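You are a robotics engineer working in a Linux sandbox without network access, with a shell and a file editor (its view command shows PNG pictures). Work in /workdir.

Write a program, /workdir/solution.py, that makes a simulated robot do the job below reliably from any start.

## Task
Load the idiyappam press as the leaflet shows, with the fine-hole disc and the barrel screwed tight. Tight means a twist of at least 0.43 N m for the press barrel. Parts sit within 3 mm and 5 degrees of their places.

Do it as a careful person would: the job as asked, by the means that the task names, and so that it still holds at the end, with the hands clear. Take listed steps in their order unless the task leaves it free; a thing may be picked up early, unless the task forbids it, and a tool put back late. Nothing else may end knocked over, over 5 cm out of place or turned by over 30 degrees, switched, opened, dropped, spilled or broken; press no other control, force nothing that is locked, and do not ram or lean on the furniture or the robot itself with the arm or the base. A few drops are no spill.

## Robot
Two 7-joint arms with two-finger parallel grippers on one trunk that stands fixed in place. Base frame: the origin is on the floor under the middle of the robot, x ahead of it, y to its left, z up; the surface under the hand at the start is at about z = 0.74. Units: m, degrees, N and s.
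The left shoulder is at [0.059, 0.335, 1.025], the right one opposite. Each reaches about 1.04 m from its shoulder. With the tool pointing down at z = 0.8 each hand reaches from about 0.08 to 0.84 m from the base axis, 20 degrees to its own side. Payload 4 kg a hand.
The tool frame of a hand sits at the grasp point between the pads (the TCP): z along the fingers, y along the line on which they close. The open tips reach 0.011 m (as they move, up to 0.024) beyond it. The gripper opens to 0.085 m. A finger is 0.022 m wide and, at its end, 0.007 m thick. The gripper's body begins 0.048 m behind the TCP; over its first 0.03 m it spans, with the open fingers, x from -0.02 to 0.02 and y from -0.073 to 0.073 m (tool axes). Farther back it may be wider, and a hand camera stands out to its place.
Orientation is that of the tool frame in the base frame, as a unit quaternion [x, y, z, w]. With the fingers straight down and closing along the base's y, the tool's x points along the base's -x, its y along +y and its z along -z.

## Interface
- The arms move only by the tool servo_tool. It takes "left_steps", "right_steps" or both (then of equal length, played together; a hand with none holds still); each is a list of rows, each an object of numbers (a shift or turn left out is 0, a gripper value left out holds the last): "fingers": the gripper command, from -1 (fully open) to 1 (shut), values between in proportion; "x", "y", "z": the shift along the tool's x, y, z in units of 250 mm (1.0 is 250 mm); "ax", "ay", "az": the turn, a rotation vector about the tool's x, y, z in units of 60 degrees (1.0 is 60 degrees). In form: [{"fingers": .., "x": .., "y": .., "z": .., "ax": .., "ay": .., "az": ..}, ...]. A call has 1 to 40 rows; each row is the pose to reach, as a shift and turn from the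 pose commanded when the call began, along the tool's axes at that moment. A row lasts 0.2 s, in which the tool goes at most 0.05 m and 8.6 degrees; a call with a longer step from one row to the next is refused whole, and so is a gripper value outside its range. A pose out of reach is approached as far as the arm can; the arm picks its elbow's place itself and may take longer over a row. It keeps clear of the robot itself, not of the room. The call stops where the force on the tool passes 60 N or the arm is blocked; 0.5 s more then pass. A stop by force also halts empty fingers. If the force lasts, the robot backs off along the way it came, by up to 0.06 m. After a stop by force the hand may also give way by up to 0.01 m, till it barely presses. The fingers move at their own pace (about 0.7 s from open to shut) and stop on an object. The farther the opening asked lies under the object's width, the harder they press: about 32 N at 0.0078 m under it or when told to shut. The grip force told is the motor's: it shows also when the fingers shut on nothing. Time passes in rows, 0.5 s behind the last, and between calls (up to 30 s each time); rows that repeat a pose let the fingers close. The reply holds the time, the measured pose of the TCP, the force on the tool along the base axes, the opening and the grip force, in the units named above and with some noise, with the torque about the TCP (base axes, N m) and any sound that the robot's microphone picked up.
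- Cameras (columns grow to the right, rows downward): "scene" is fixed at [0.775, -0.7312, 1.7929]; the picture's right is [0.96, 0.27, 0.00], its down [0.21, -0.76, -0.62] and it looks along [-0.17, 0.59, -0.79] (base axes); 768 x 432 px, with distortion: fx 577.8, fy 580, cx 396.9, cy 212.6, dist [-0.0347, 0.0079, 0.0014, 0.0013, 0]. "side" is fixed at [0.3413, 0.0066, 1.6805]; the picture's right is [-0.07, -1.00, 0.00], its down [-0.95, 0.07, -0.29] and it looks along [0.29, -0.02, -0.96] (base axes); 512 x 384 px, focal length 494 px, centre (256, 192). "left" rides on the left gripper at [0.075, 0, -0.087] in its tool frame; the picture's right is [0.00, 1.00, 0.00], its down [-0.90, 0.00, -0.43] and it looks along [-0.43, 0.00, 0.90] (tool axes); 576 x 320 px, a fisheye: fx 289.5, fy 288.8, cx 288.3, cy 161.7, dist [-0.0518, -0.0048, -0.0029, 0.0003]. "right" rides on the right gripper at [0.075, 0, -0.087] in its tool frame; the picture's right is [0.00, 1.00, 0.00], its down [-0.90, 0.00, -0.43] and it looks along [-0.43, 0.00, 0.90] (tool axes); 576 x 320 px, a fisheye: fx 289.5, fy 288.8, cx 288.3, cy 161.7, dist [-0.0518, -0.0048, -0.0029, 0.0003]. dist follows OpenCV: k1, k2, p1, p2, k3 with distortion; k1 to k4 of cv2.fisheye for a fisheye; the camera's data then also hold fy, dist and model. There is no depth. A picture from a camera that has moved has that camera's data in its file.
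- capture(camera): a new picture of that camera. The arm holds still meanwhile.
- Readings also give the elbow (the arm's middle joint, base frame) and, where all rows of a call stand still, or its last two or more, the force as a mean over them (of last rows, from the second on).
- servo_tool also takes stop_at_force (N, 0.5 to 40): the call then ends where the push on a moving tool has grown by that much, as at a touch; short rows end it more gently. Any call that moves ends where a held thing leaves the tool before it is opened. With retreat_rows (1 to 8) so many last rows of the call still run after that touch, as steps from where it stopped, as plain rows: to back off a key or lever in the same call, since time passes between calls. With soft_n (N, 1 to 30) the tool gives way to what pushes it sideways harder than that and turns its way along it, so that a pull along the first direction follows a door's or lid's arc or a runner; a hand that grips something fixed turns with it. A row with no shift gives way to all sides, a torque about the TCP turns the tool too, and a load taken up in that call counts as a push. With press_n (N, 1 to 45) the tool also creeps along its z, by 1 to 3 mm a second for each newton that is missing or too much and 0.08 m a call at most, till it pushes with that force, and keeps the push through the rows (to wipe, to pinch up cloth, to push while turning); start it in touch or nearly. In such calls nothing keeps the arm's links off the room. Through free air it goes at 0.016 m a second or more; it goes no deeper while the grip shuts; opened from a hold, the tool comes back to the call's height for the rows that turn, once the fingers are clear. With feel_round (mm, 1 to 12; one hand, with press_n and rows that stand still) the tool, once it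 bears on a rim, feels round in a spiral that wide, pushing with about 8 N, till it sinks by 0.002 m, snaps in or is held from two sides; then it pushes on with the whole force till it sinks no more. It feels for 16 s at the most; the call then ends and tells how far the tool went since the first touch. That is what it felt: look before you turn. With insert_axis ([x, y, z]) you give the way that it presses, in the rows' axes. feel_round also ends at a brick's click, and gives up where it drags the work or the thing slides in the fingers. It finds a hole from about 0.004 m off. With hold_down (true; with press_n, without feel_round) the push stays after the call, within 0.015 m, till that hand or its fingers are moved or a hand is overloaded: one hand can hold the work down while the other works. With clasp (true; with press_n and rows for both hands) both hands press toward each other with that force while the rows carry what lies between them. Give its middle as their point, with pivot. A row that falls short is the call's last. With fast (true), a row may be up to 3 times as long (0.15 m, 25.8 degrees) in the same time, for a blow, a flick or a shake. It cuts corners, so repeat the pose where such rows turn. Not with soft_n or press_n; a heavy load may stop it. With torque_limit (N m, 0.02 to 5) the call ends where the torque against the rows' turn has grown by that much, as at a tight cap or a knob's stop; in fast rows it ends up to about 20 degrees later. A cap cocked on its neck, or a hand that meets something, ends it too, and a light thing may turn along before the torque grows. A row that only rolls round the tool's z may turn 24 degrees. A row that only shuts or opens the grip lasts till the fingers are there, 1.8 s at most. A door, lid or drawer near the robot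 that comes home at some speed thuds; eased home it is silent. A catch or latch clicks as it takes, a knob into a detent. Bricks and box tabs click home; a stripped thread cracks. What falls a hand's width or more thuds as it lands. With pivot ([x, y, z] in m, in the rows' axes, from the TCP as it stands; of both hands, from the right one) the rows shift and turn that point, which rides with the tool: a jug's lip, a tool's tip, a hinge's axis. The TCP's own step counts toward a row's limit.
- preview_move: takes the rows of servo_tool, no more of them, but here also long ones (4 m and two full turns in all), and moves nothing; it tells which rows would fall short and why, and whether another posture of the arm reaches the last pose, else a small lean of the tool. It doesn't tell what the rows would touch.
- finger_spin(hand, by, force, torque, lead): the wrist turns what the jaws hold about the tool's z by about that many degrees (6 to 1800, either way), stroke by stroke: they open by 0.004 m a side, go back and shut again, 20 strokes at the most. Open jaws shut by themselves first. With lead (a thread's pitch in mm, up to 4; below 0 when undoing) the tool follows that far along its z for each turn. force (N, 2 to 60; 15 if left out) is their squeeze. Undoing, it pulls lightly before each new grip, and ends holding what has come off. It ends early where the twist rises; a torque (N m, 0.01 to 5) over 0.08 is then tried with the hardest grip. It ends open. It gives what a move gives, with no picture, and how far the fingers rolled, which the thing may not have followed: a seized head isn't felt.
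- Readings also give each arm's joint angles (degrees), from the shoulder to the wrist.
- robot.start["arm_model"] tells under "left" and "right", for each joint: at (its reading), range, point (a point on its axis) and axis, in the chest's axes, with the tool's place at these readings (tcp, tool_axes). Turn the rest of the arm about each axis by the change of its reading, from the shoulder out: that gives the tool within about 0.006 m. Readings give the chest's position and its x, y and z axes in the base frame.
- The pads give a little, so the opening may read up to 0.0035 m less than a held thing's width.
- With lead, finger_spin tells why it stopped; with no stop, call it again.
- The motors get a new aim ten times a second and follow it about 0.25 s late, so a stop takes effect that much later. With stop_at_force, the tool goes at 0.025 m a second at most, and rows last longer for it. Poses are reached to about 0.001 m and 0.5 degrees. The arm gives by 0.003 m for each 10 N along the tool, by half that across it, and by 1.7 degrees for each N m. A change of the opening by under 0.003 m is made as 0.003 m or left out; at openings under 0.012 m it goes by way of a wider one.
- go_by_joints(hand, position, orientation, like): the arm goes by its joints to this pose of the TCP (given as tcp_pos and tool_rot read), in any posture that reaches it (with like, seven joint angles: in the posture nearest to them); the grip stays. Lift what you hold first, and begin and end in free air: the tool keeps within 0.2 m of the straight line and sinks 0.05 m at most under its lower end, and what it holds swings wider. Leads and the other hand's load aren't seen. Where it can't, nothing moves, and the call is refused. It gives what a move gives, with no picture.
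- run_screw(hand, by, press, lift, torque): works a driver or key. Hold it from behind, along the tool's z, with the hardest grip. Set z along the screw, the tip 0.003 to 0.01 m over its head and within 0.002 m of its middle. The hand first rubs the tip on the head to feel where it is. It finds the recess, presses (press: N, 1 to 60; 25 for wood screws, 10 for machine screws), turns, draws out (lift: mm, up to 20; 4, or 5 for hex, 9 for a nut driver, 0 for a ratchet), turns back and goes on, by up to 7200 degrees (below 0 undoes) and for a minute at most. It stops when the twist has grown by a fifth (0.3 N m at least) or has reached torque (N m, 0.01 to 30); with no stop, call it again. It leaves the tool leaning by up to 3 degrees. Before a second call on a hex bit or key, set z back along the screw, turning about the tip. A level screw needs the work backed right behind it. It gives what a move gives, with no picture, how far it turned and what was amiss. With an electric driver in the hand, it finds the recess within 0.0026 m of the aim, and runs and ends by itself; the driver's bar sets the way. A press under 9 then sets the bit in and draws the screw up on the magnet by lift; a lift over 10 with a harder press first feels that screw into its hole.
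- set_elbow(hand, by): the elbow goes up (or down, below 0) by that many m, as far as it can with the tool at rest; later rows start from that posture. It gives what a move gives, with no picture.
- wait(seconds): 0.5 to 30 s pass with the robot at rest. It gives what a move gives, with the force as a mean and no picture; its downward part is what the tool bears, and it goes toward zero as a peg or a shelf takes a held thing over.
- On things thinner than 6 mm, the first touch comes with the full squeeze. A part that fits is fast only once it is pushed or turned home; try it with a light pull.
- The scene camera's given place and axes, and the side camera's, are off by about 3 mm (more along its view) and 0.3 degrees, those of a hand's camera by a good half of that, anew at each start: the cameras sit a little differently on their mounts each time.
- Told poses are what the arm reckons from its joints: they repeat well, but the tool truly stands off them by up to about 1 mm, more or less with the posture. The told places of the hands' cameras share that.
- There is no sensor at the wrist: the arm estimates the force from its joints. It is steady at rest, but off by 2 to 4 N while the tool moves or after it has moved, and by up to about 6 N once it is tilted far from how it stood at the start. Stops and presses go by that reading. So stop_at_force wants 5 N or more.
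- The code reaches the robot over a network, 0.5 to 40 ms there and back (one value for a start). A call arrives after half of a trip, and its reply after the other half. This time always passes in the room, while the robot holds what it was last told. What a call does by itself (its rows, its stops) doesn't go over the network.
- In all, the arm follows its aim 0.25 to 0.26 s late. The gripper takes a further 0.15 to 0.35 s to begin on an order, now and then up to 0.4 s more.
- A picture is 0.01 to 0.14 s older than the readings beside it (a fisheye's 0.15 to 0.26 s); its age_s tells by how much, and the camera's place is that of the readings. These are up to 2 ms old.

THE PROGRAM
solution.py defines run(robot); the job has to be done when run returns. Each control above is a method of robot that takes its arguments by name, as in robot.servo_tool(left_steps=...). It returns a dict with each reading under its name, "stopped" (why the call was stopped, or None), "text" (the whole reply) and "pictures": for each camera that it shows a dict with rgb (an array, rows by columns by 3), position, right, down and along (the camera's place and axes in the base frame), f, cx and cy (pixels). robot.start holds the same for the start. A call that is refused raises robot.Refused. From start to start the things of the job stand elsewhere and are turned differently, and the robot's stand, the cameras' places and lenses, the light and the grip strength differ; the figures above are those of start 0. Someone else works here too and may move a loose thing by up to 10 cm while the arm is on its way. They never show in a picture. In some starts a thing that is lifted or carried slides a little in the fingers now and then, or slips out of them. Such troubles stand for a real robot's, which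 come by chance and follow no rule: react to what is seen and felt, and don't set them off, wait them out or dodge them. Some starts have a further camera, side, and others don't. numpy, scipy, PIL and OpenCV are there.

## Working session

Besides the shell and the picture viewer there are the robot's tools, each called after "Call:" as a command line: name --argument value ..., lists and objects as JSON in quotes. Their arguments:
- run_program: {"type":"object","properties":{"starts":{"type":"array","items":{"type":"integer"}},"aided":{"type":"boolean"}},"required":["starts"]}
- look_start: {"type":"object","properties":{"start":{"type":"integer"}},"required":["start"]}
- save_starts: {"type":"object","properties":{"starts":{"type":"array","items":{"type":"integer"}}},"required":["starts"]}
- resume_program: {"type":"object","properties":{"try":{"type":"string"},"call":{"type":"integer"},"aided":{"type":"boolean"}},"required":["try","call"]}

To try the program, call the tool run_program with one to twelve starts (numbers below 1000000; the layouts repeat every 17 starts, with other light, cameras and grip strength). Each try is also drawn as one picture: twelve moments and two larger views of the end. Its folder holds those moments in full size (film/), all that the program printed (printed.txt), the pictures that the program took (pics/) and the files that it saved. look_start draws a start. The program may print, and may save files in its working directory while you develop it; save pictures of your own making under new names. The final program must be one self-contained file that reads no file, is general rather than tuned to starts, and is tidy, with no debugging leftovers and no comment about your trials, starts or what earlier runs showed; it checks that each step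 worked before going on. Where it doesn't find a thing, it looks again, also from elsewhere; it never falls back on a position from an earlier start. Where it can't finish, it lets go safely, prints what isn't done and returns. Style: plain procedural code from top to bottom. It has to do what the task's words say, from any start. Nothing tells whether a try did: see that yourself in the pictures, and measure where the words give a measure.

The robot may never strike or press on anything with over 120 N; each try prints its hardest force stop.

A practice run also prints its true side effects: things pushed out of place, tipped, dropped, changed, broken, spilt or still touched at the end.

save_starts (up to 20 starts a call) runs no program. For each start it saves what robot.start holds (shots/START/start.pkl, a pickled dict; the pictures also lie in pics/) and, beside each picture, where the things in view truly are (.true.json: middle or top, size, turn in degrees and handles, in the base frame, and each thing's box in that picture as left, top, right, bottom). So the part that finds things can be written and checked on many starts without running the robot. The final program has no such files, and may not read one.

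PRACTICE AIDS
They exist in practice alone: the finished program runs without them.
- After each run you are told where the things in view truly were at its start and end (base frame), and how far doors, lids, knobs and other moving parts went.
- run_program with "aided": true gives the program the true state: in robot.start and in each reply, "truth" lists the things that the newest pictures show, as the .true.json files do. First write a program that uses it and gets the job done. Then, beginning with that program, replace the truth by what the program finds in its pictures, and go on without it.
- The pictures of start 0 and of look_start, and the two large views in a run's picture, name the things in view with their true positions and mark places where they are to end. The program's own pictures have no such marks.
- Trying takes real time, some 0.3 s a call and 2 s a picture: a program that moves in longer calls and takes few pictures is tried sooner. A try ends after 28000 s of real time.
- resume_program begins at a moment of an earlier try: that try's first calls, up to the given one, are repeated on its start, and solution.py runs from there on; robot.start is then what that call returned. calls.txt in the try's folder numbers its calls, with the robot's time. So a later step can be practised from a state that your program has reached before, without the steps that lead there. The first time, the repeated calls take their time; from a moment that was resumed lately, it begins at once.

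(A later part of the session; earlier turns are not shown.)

View /workdir/v/side.png

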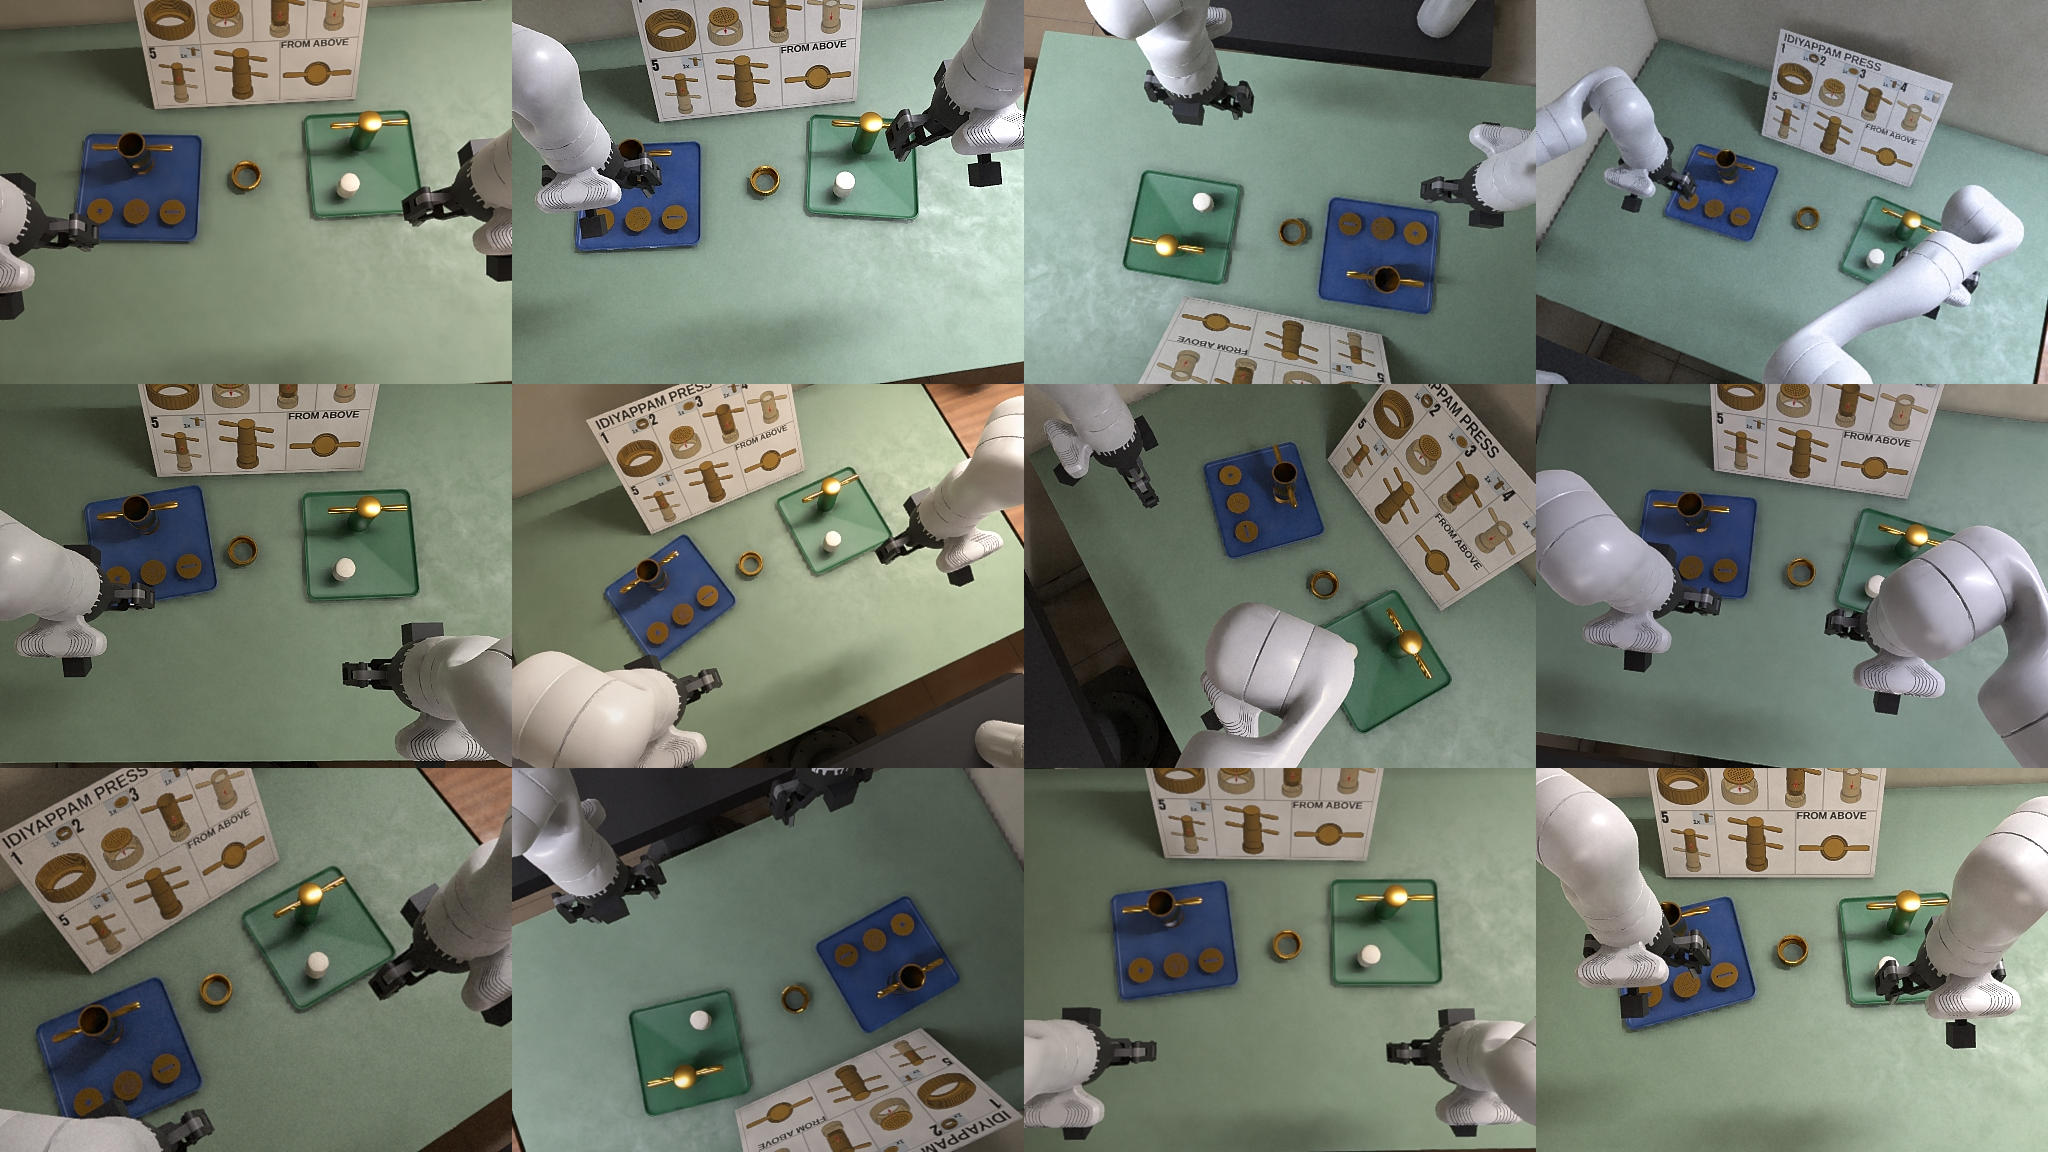

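View /workdir/v/scene.png

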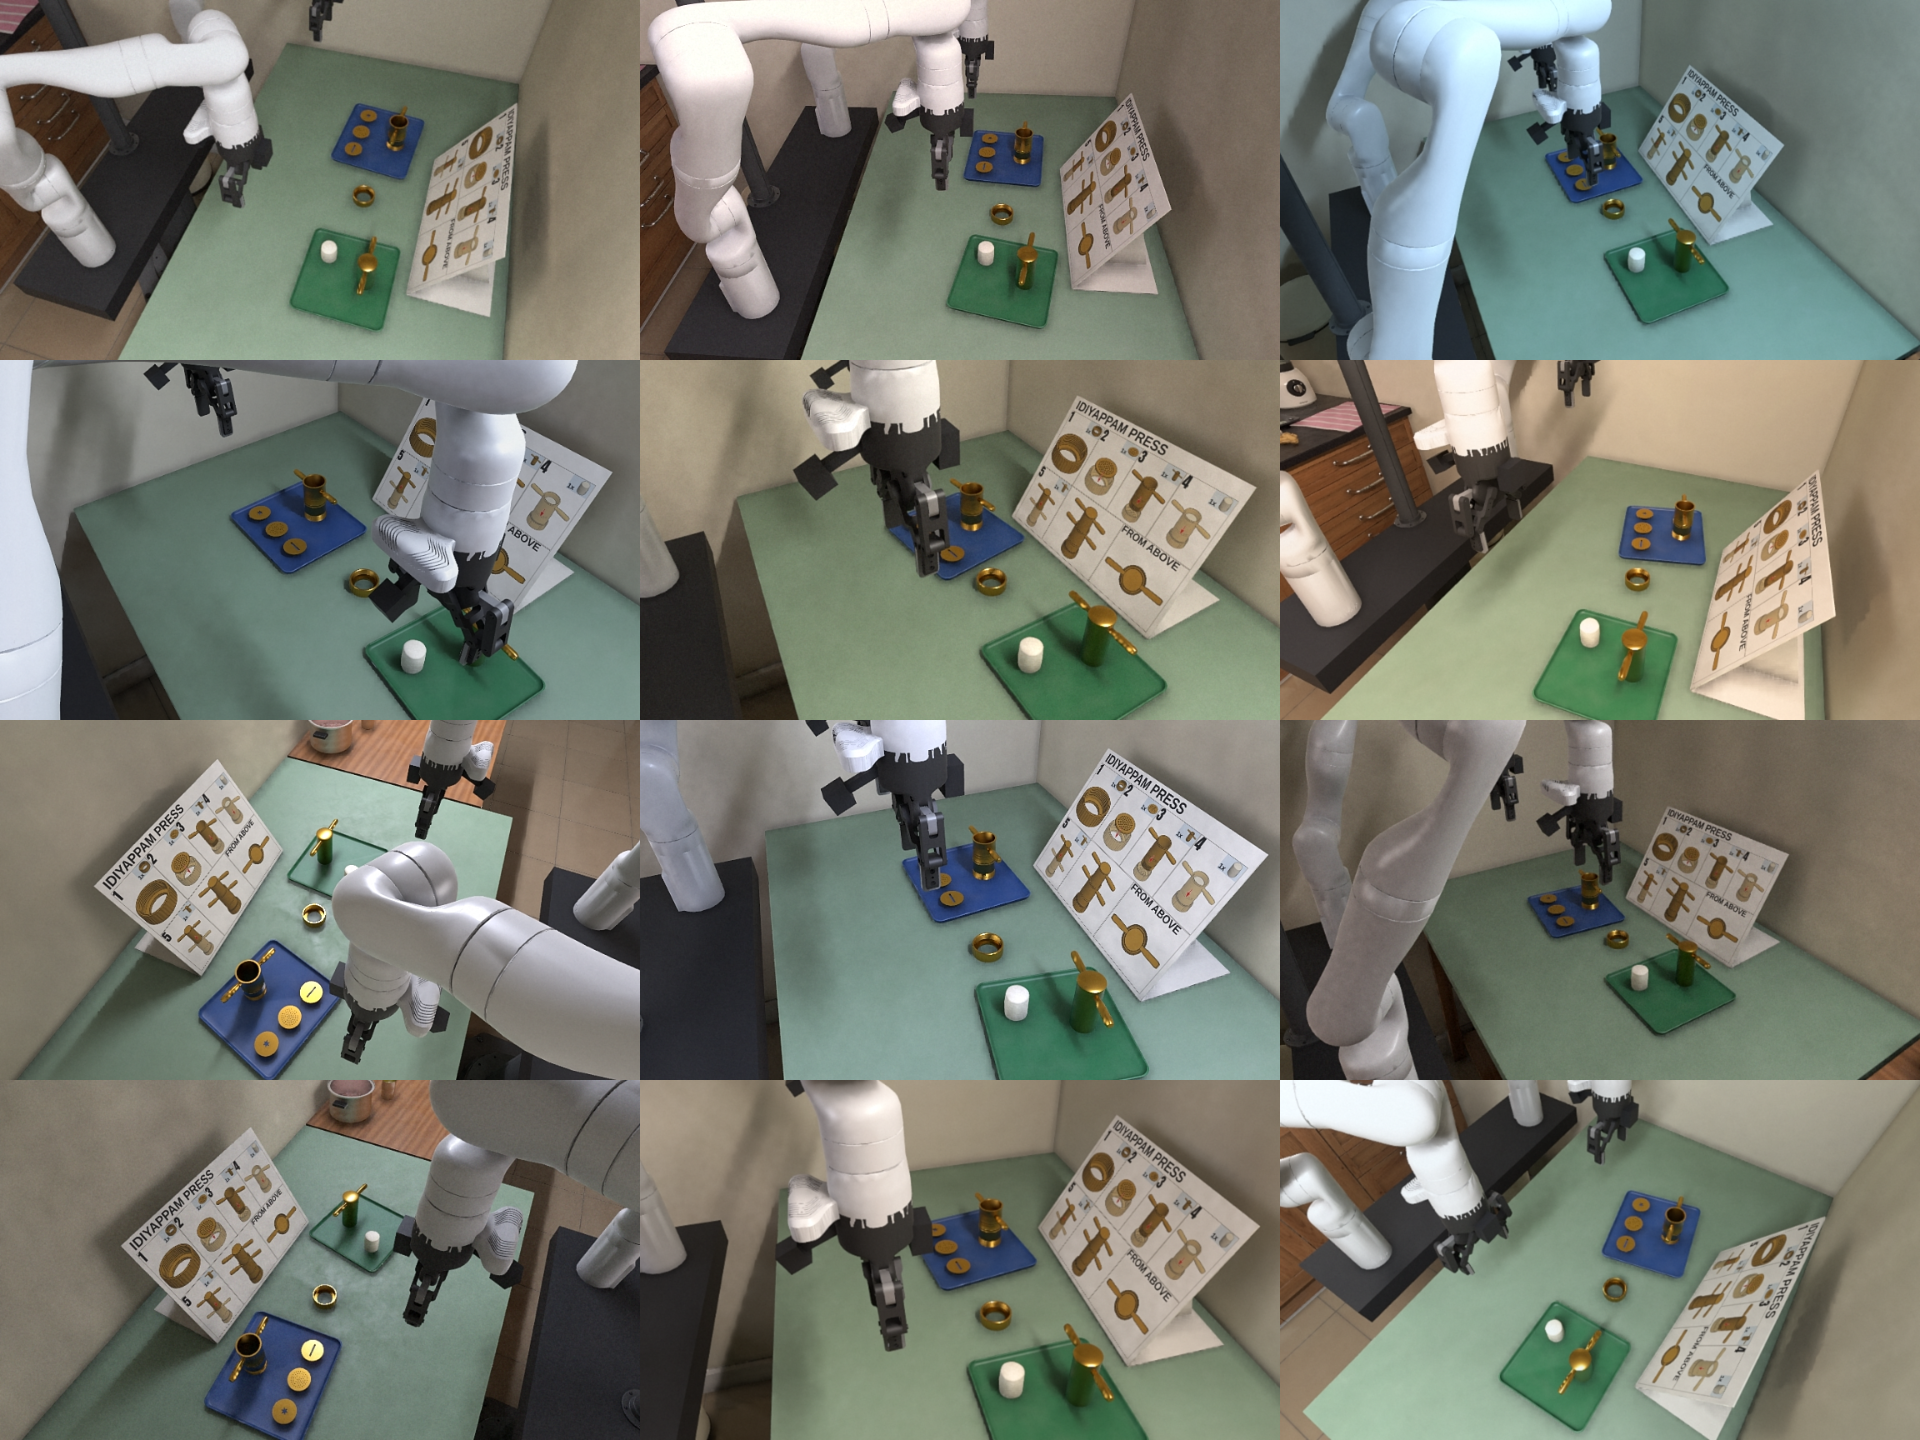

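```bash
cd /workdir && mkdir -p dev && cat > dev/base.py <<'EOF'
import numpy as np
import cv2
from scipy.spatial.transform import Rotation as Rot

DOWN = np.diag([-1.0, 1.0, -1.0])
S = {}

def rz(d): return Rot.from_euler('z', d, degrees=True).as_matrix()
def ry(d): return Rot.from_euler('y', d, degrees=True).as_matrix()
def rx(d): return Rot.from_euler('x', d, degrees=True).as_matrix()

def note(r):
    S['r'] = r
    if r.get('truth'):
        for t in (r['truth']['things'] if isinstance(r['truth'], dict) else r['truth']):
            S.setdefault('truth', {})[t['name']] = t
    return r

def pose(hand):
    r = S['r']
    return np.array(r[hand + '_tcp_pos'], float), Rot.from_quat(r[hand + '_tool_rot']).as_matrix()

def rows_to(hand, p, R=None, fingers=None, step=0.04, turn=8.0):
    p0, R0 = pose(hand)
    R = R0 if R is None else R
    d = R0.T @ (np.array(p) - p0)
    w = Rot.from_matrix(R0.T @ R).as_rotvec(degrees=True)
    n = int(max(1, np.ceil(np.linalg.norm(d) / step), np.ceil(np.linalg.norm(w) / turn)))
    rows = []
    for i in range(1, n + 1):
        a = i / n
        row = dict(zip('xyz', map(float, d * a / 0.25)))
        row.update(zip(('ax', 'ay', 'az'), map(float, w * a / 60)))
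        if fingers is not None:
            row['fingers'] = float(fingers)
        rows.append(row)
    return rows

def move(hand, p, R=None, fingers=None, step=0.04, turn=8.0, **kw):
    rows = rows_to(hand, p, R, fingers, step, turn)
    r = note(S['robot'].servo_tool(**{hand + '_steps': rows[:40]}, **kw))
    q, Q = pose(hand)
    print('move', hand, np.round(p, 4), '->', np.round(q, 4), r['stopped'], r[hand + '_contact_force'], r[hand+'_finger_gap'], r[hand + '_joint angles'], r['clock'])
    return r

def snap(cam):
    r = S['robot'].capture(camera=cam)
    if cam + '_tcp_pos' in r: note(r)
    return r['pictures'][cam]

def cam_pose(target, dist, yaw, tilt):
    """Tool pose whose camera looks at target from dist; tilt: tool's lean from vertical."""
    R = rz(yaw) @ ry(-tilt) @ DOWN
    along = R @ np.array([-0.432, 0, 0.902])
    c = np.array(target) - dist * along
    return c - R @ np.array([0.075, 0, -0.087]), R
EOF
cat dev/base.py > solution.py && cat >> solution.py <<'EOF'

def run(robot):
    S['robot'] = robot
    note(robot.start)
    print(robot.start.keys())
    print(robot.start.get('truth'))
    T = {k: np.array(v['centre']) for k, v in S['truth'].items()}
    ring = T['press ring']
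    lf = np.array([ring[0] + 0.258, -0.01, 0.873])
    r = move('right', [0.4, -0.35, 1.07], DOWN)
    print(r['text'], r.keys(), r['pictures'].keys())
    for dy, dz in ((0, 0), (0.12, 0.06), (0.0, 0.06), (-0.12, 0.06), (-0.1, -0.05), (0.1, -0.05)):
        d = 0.27 if (dy, dz) == (0, 0) else 0.18
        tgt = lf + [dz * 0.72, dy, dz]
        p, R = cam_pose(tgt, d, 0, 25)
        move('left', p, R)
        r = robot.capture(camera='left')
    print(r['text'], r.keys())
    for name, d, tilt in (('press ring', 0.17, -25), ('press ring', 0.15, 0), ('press ring', 0.16, 25), ('fine-hole disc', 0.17, -25), ('fine-hole disc', 0.15, 0), ('fine-hole disc', 0.17, 35),  ('press barrel', 0.2, 30), ('press barrel', 0.22, 0), ('press barrel', 0.22, -20)):
        p, R = cam_pose(T[name], d, 0, tilt)
        q = pose('left')[0]
        move('left', [q[0], q[1], 0.92])
        move('left', [p[0], p[1], 0.92], R)
        move('left', p, R)
        snap('left')
    move('left', [0.5, 0.3, 1.0], DOWN)
    for name, d, tilt in (('dough roll', 0.18, 0), ('dough roll', 0.17, 35), ('press plunger', 0.22, 30), ('press plunger', 0.22, 0)):
        p, R = cam_pose(T[name], d, 0, tilt)
        q = pose('right')[0]
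        move('right', [q[0], q[1], 0.92])
        move('right', [p[0], p[1], 0.92], R)
        move('right', p, R)
        snap('right')
EOF
```

```text
(no output)
```

Call:
run_program --starts '[0]' --aided true

```text
start 0: the program ran to its end; ended at 62 s after 66 calls; force stops 0; side effects: none; picture: runs/002_start0/film.png
truly, at the start (base frame, m): press ring middle [0.661, 0.002, 0.751], turned -84.0 degrees; fine-hole disc middle [0.603, 0.219, 0.757], turned -95.0 degrees; dough roll middle [0.621, -0.192, 0.77], turned -91.0 degrees; press plunger middle [0.72, -0.233, 0.795], turned -91.0 degrees; press barrel middle [0.707, 0.21, 0.791], turned -95.0 degrees; star disc middle [0.609, 0.289, 0.757], turned -95.0 degrees; slot disc middle [0.597, 0.149, 0.757], turned -95.0 degrees; blue tray middle [0.657, 0.214, 0.748], turned -95.0 degrees; green tray middle [0.675, -0.232, 0.745], turned -91.0 degrees
truly, at the end (base frame, m): press ring middle [0.661, 0.002, 0.751], turned -84.0 degrees; fine-hole disc middle [0.603, 0.219, 0.757], turned -95.0 degrees; dough roll middle [0.621, -0.192, 0.77], turned -91.0 degrees; press plunger middle [0.72, -0.233, 0.795], turned -91.0 degrees; press barrel middle [0.707, 0.21, 0.791], turned -95.0 degrees; green tray middle [0.675, -0.232, 0.745], turned -91.0 degrees; star disc middle [0.609, 0.289, 0.757], turned -95.0 degrees; slot disc middle [0.597, 0.149, 0.757], turned -95.0 degrees; leaflet middle [0.918, -0.028, 0.873], turned -91.0 degrees; blue tray middle [0.657, 0.214, 0.748], turned -95.0 degrees
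.6, 0.2] 0.0852 [4.2, 52.9, -17.8, 48.4, 14.2, 80.5, 162.6] 40.9
move left [0.687  0.21   0.9024] -> [0.6879 0.2096 0.9028] None [0.8, -1.5, -2.2] 0.0852 [4.2, 53.4, -17.6, 50.5, 14.5, 77.5, 161.6] 41.6
move left [0.6879 0.2096 0.92  ] -> [0.6873 0.2099 0.9186] None [0.6, -0.5, -1.7] 0.0852 [4.3, 52.7, -17.7, 48.9, 14.4, 79.9, 161.9] 42.4
move left [0.7263 0.21   0.92  ] -> [0.7045 0.2093 0.9197] None [-0.9, -0.2, -1.6] 0.0852 [8.1, 68.6, -16.7, 13.9, 13.8, 106.5, 167.7] 43.8
move left [0.7263 0.21   0.9026] -> [0.7059 0.2097 0.9188] None [-1.3, 0.2, 0.3] 0.0852 [9.2, 72.5, -16.1, 5.0, 14.0, 112.0, 169.0] 44.5
move left [0.5 0.3 1. ] -> [0.5011 0.2996 0.9996] None [0.1, 0.6, 0.8] 0.0852 [-18.3, 24.1, -32.3, 88.8, 13.1, 71.1, 164.1] 47.8
move right [ 0.3996 -0.3499  0.92  ] -> [ 0.3996 -0.3497  0.92  ] None [-0.2, 0.4, 1.8] 0.0852 [-54.3, 32.7, -73.2, 114.9, 36.5, 60.3, 143.9] 49.1
move right [ 0.6182 -0.192   0.92  ] -> [ 0.6181 -0.1923  0.9206] None [-1.2, 0.0, -0.6] 0.0852 [-10.4, 53.2, -56.4, 67.2, 42.6, 79.9, 139.2] 51.2
move right [ 0.6182 -0.192   0.8454] -> [ 0.6186 -0.192   0.845 ] None [0.4, -1.4, 0.7] 0.0852 [-10.4, 57.8, -53.2, 72.9, 45.9, 70.9, 136.2] 52.1
move right [ 0.6186 -0.192   0.92  ] -> [ 0.6178 -0.192   0.9205] None [-1.0, -0.8, -0.5] 0.0852 [-10.6, 53.2, -56.6, 67.4, 42.8, 79.7, 139.0] 53.2
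move right [ 0.5842 -0.192   0.92  ] -> [ 0.5843 -0.1922  0.9199] None [-2.7, 1.9, 1.3] 0.0852 [-5.3, 28.5, -36.6, 114.5, 78.3, 29.9, 89.6] 55.0
move right [ 0.5842 -0.192   0.8252] -> [ 0.5849 -0.1916  0.8249] None [-2.4, 0.9, 0.2] 0.0852 [1.0, 40.1, -29.1, 119.7, 112.4, 31.3, 55.8] 56.1
move right [ 0.5849 -0.1916  0.92  ] -> [ 0.5846 -0.1923  0.9205] None [-2.1, 0.7, -0.4] 0.0852 [-4.3, 28.1, -35.2, 114.9, 79.3, 29.2, 88.8] 57.4
move right [ 0.6469 -0.233   0.92  ] -> [ 0.6472 -0.2333  0.9184] None [-0.7, 0.2, 0.9] 0.0852 [-19.5, 39.5, -50.4, 100.3, 68.2, 39.9, 113.4] 58.4
move right [ 0.6469 -0.233   0.8815] -> [ 0.6468 -0.2323  0.8832] None [-2.3, 1.2, 2.0] 0.0852 [-16.3, 41.5, -45.3, 102.8, 74.9, 35.9, 105.5] 59.1
move right [ 0.6468 -0.2323  0.92  ] -> [ 0.6469 -0.2327  0.9194] None [-0.5, 1.6, 0.6] 0.0852 [-18.7, 38.9, -49.4, 100.4, 67.9, 39.6, 112.7] 59.9
move right [ 0.7   -0.233  0.92 ] -> [ 0.6999 -0.2335  0.9204] None [-0.9, -1.2, 1.1] 0.0852 [-7.3, 61.9, -56.3, 44.4, 47.4, 89.6, 151.9] 61.4
move right [ 0.7    -0.233   0.9064] -> [ 0.6999 -0.2324  0.9066] None [-0.1, 1.0, 0.8] 0.0852 [-7.6, 62.6, -55.9, 46.0, 47.6, 87.8, 151.2] 62.1
```

```bash
cd /workdir && ls runs/002_start0 runs/002_start0/pics | head -100; head -c 6000 runs/002_start0/printed.txt; head -20 runs/002_start0/calls.txt
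```

```text
runs/002_start0:
calls.txt
film
film.png
pics
printed.txt
solution.py

runs/002_start0/pics:
000_left.json
000_left.png
000_right.json
000_right.png
000_scene.json
000_scene.png
000_side.json
000_side.png
003_left.json
003_left.png
006_left.json
006_left.png
008_left.json
008_left.png
010_left.json
010_left.png
012_left.json
012_left.png
014_left.json
014_left.png
019_left.json
019_left.png
024_left.json
024_left.png
028_left.json
028_left.png
033_left.json
033_left.png
038_left.json
038_left.png
043_left.json
043_left.png
047_left.json
047_left.png
052_left.json
052_left.png
057_left.json
057_left.png
063_right.json
063_right.png
067_right.json
067_right.png
072_right.json
072_right.png
076_right.json
076_right.png
dict_keys(['stopped', 'text', 'clock', 'left_tcp_pos', 'left_tool_rot', 'left_contact_force', 'left_moment', 'left_finger_gap', 'left_grip_force', 'left_joint angles', 'left_elbow', 'right_tcp_pos', 'right_tool_rot', 'right_contact_force', 'right_moment', 'right_finger_gap', 'right_grip_force', 'right_joint angles', 'right_elbow', 'chest position', 'chest axes', 'truth', 'pictures', 'arm_model'])
[{'name': 'press ring', 'centre': [0.661, 0.002, 0.751], 'size': [0.059, 0.059, 0.022], 'yaw': -84.0, 'tilt': 0, 'foot_top_z': [0.74, 0.762]}, {'name': 'fine-hole disc', 'centre': [0.603, 0.219, 0.757], 'size': [0.049, 0.049, 0.002], 'yaw': -95.0, 'tilt': 0, 'foot_top_z': [0.756, 0.758]}, {'name': 'dough roll', 'centre': [0.621, -0.192, 0.77], 'size': [0.038, 0.038, 0.052], 'yaw': -91.0, 'tilt': 0, 'foot_top_z': [0.744, 0.796]}, {'name': 'press plunger', 'centre': [0.72, -0.233, 0.795], 'size': [0.145, 0.042, 0.102], 'yaw': -91.0, 'tilt': 0, 'foot_top_z': [0.744, 0.846]}, {'name': 'press barrel', 'centre': [0.707, 0.21, 0.791], 'size': [0.149, 0.05, 0.095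], 'yaw': -95.0, 'tilt': 0, 'foot_top_z': [0.744, 0.839]}, {'name': 'star disc', 'centre': [0.609, 0.289, 0.757], 'size': [0.049, 0.049, 0.002], 'yaw': -95.0, 'tilt': 0, 'foot_top_z': [0.756, 0.758]}, {'name': 'slot disc', 'centre': [0.597, 0.149, 0.757], 'size': [0.049, 0.049, 0.002], 'yaw': -95.0, 'tilt': 0, 'foot_top_z': [0.756, 0.758]}, {'name': 'blue tray', 'centre': [0.657, 0.214, 0.748], 'size': [0.24, 0.22, 0.016], 'yaw': -95.0, 'tilt': 0, 'foot_top_z': [0.74, 0.756]}, {'name': 'green tray', 'centre': [0.675, -0.232, 0.745], 'size': [0.22, 0.22, 0.011], 'yaw': -91.0, 'tilt': 0, 'foot_top_z': [0.74, 0.751]}]
move right [ 0.4  -0.35  1.07] -> [ 0.3995 -0.3493  1.0701] None [-2.2, 1.3, 1.0] 0.0852 [-66.1, 23.7, -87.8, 96.1, 23.9, 83.2, 155.8] 1.4
clock: 1.4
left_tcp_pos: [0.4793, 0.256, 1.0686]
left_tool_rot: [-0.001, 1.0, 0.0, 0.0]
left_contact_force: [0.2, 1.3, -1.5]
left_moment: [-0.18, 0.03, 0.0]
left_finger_gap: 0.0852
left_grip_force: 0.0
left_joint angles: [-11.4, 18.5, -29.9, 82.6, 9.2, 81.3, 161.3]
left_elbow: [0.1869, 0.3621, 1.425]
right_tcp_pos: [0.3995, -0.3493, 1.0701]
right_tool_rot: [-0.001, 1.0, 0.001, 0.003]
right_contact_force: [-2.2, 1.3, 1.0]
right_moment: [-0.29, -0.38, 0.01]
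right_finger_gap: 0.0852
right_grip_force: 0.1
right_joint angles: [-66.1, 23.7, -87.8, 96.1, 23.9, 83.2, 155.8]
right_elbow: [0.1161, -0.4839, 1.4131]
right joints allow a turn about the tool's z of: [350.0, -60.0]
chest position: [0.0002, 0.0001, 1.0248]
chest axes: [[1.0, 0.0, 0.0001], [0.0, 1.0, 0.0], [-0.0001, 0.0, 1.0]] dict_keys(['stopped', 'text', 'clock', 'left_tcp_pos', 'left_tool_rot', 'left_contact_force', 'left_moment', 'left_finger_gap', 'left_grip_force', 'left_joint angles', 'left_elbow', 'right_tcp_pos', 'right_tool_rot', 'right_contact_force', 'right_moment', 'right_finger_gap', 'right_grip_force', 'right_joint angles', 'right_elbow', "right joints allow a turn about the tool's z of", 'chest position', 'chest axes', 'truth', 'pictures']) dict_keys([])
move left [ 0.8151 -0.01    0.9973] -> [0.7913 0.008  1.0018] None [1.3, -0.6, -0.2] 0.0852 [27.3, 68.3, -19.9, 3.3, 30.5, 87.6, 153.1] 4.7
move left [0.9279 0.11   1.0001] -> [0.7984 0.0162 1.0014] None [1.0, -0.3, -0.6] 0.0852 [26.8, 69.2, -19.9, 1.1, 30.3, 88.1, 154.5] 5.7
move left [ 0.9279 -0.01    1.0001] -> [0.8002 0.0166 1.    ] None [2.8, -0.7, -1.1] 0.0852 [26.7, 69.4, -19.9, 1.1, 30.3, 87.8, 154.5] 6.6
move left [ 0.9279 -0.13    1.0001] -> [0.8013 0.0141 1.0003] None [0.2, 0.1, -1.0] 0.0852 [26.7, 68.9, -18.0, 2.2, 28.4, 86.8, 154.1] 8.0
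move left [ 0.8487 -0.11    0.8901] -> [0.8028 0.0056 0.9923] None [1.4, 0.2, -0.8] 0.0852 [27.5, 69.9, -17.7, 1.6, 28.6, 86.1, 153.6] 9.0
move left [0.8487 0.09   0.8901] -> [0.8485 0.0906 0.8903] None [0.9, -0.6, -0.6] 0.0852 [16.0, 67.8, -19.4, 26.7, 28.9, 64.4, 152.7] 10.7
taken dict_keys(['stopped', 'text', 'taken', 'truth', 'pictures'])
move left [0.8485 0.0906 0.92  ] -> [0.8483 0.0905 0.9178] None [1.2, -3.7, -3.1] 0.0852 [16.7, 67.6, -19.6, 21.6, 28.4, 69.2, 154.6] 11.4
move left [0.6905 0.002  0.92  ] -> [0.8296 0.0803 0.919 ] None [2.7, 0.2, -0.7] 0.0852 [20.1, 74.7, -20.2, 2.5, 26.8, 84.6, 159.5] 12.7
move left [0.6905 0.002  0.8105] -> [0.825  0.0794 0.916 ] None [0.7, 1.6, -0.1] 0.0852 [19.9, 74.4, -20.4, 3.5, 26.5, 84.8, 159.2] 13.6
move left [0.825  0.0794 0.92  ] -> [0.8245 0.0795 0.9201] None [1.0, 0.8, -2.5] 0.0852 [20.0, 74.3, -20.4, 3.0, 26.5, 85.3, 159.4] 14.4
move left [0.6712 0.002  0.92  ] -> [0.6715 0.0019 0.9208] None [2.2, 0.1, -0.1] 0.0852 [24.8, 66.3, -23.3, 19.3, 21.3, 95.9, 147.5] 15.9
move left [0.6712 0.002  0.7993] -> [0.6708 0.002  0.7987] None [0.2, -0.4, 0.9] 0.0852 [22.3, 69.5, -22.9, 35.6, 21.7, 77.6, 144.2] 17.2
move left [0.6708 0.002  0.92  ] -> [0.6707 0.0023 0.9203] None [-0.3, -1.8, -1.3] 0.0852 [24.4, 65.4, -23.2, 21.5, 20.9, 94.5, 147.6] 18.7
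move left [0.6421 0.002  0.92  ] -> [0.6413 0.0016 0.9198] None [-0.4, 0.9, 0.1] 0.0852 [28.1, 42.4, -14.9, 74.8, 34.6, 48.4, 122.3] 20.5
move left [0.6421 0.002  0.8054] -> [0.6428 0.0015 0.8057] None [-1.9, 1.0, 0.3] 0.0852 [30.7, 50.8, -9.5, 80.9, 40.8, 34.3, 113.4] 21.6
move left [0.6428 0.0015 0.92  ] -> [0.6424 0.002  0.92  ] None [1.1, -1.5, -1.7] 0.0852 [27.1, 42.6, -16.4, 74.8, 35.6, 48.6, 122.3] 22.8
move left [0.6325 0.219  0.92  ] -> [0.6325 0.2143 0.9187] None [0.8, 0.6, 1.4] 0.0852 [8.6, 68.6, -4.7, 17.2, -0.2, 117.2, 168.8] 25.4
move left [0.6325 0.219  0.8165] -> [0.6325 0.2191 0.8179] None [-0.3, 0.3, 0.8] 0.0852 [7.9, 73.0, -5.2, 26.4, 0.7, 105.3, 169.8] 26.5
move left [0.6325 0.2191 0.92  ] -> [0.6317 0.2198 0.921 ] None [-0.4, -0.1, 0.6] 0.0852 [9.4, 68.0, 4.7, 17.8, -8.3, 117.5, 170.7] 28.1
move left [0.6132 0.219  0.92  ] -> [0.6131 0.2183 0.9184] None [1.6, -1.8, 0.6] 0.0852 [12.1, 41.5, 1.6, 69.4, -1.1, 70.7, 170.0] 29.5
move left [0.6132 0.219  0.8053] -> [0.6142 0.219  0.806 ] None [1.7, 2.3, 0.1] 0.0852 [6.3, 49.0, -9.0, 78.31 1.4 s servo_tool
2 4.7 s servo_tool
3 4.7 s capture
4 5.7 s servo_tool
5 5.7 s capture
6 6.6 s servo_tool
7 6.7 s capture
8 8.0 s servo_tool
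9 8.0 s capture
10 9.0 s servo_tool
11 9.0 s capture
12 10.7 s servo_tool
13 10.7 s capture
14 11.4 s servo_tool
15 12.7 s servo_tool
16 13.6 s servo_tool
17 13.6 s capture
18 14.4 s servo_tool
19 15.9 s servo_tool
20 17.2 s servo_tool
```

```bash
cd /workdir && cat > dev/mont.py <<'EOF'
import sys, cv2, numpy as np, os
def mont(files, out, cols=2, scale=1.5, rot=True, crop=None):
    ims=[]
    for f in files:
        im=cv2.imread(f) if isinstance(f,str) else f
        if crop: im=im[crop[1]:crop[3],crop[0]:crop[2]]
        if rot: im=im[::-1,::-1]
        im=cv2.resize(im,None,fx=scale,fy=scale,interpolation=cv2.INTER_CUBIC)
        if isinstance(f,str): cv2.putText(im,os.path.basename(f),(5,18),0,0.6,(0,0,255),2)
        ims.append(im)
    h=max(i.shape[0] for i in ims); w=max(i.shape[1] for i in ims)
    ims=[cv2.copyMakeBorder(i,0,h-i.shape[0],0,w-i.shape[1],0) for i in ims]
    while len(ims)%cols: ims.append(np.zeros_like(ims[0]))
    cv2.imwrite(out,np.vstack([np.hstack(ims[i:i+cols]) for i in range(0,len(ims),cols)]))
if __name__=='__main__':
    mont(sys.argv[4:],sys.argv[1],int(sys.argv[2]),float(sys.argv[3]))
EOF
P=runs/002_start0/pics; python3 dev/mont.py v/a.png 2 1.7 $P/003_left.png $P/014_left.png;  python3 dev/mont.py v/b.png 2 1.6 $P/024_left.png $P/028_left.png $P/033_left.png $P/038_left.png $P/043_left.png $P/047_left.png; python3 dev/mont.py v/c.png 2 1.6 $P/052_left.png $P/057_left.png $P/063_right.png $P/067_right.png $P/072_right.png $P/076_right.png
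```

```text
(no output)
```

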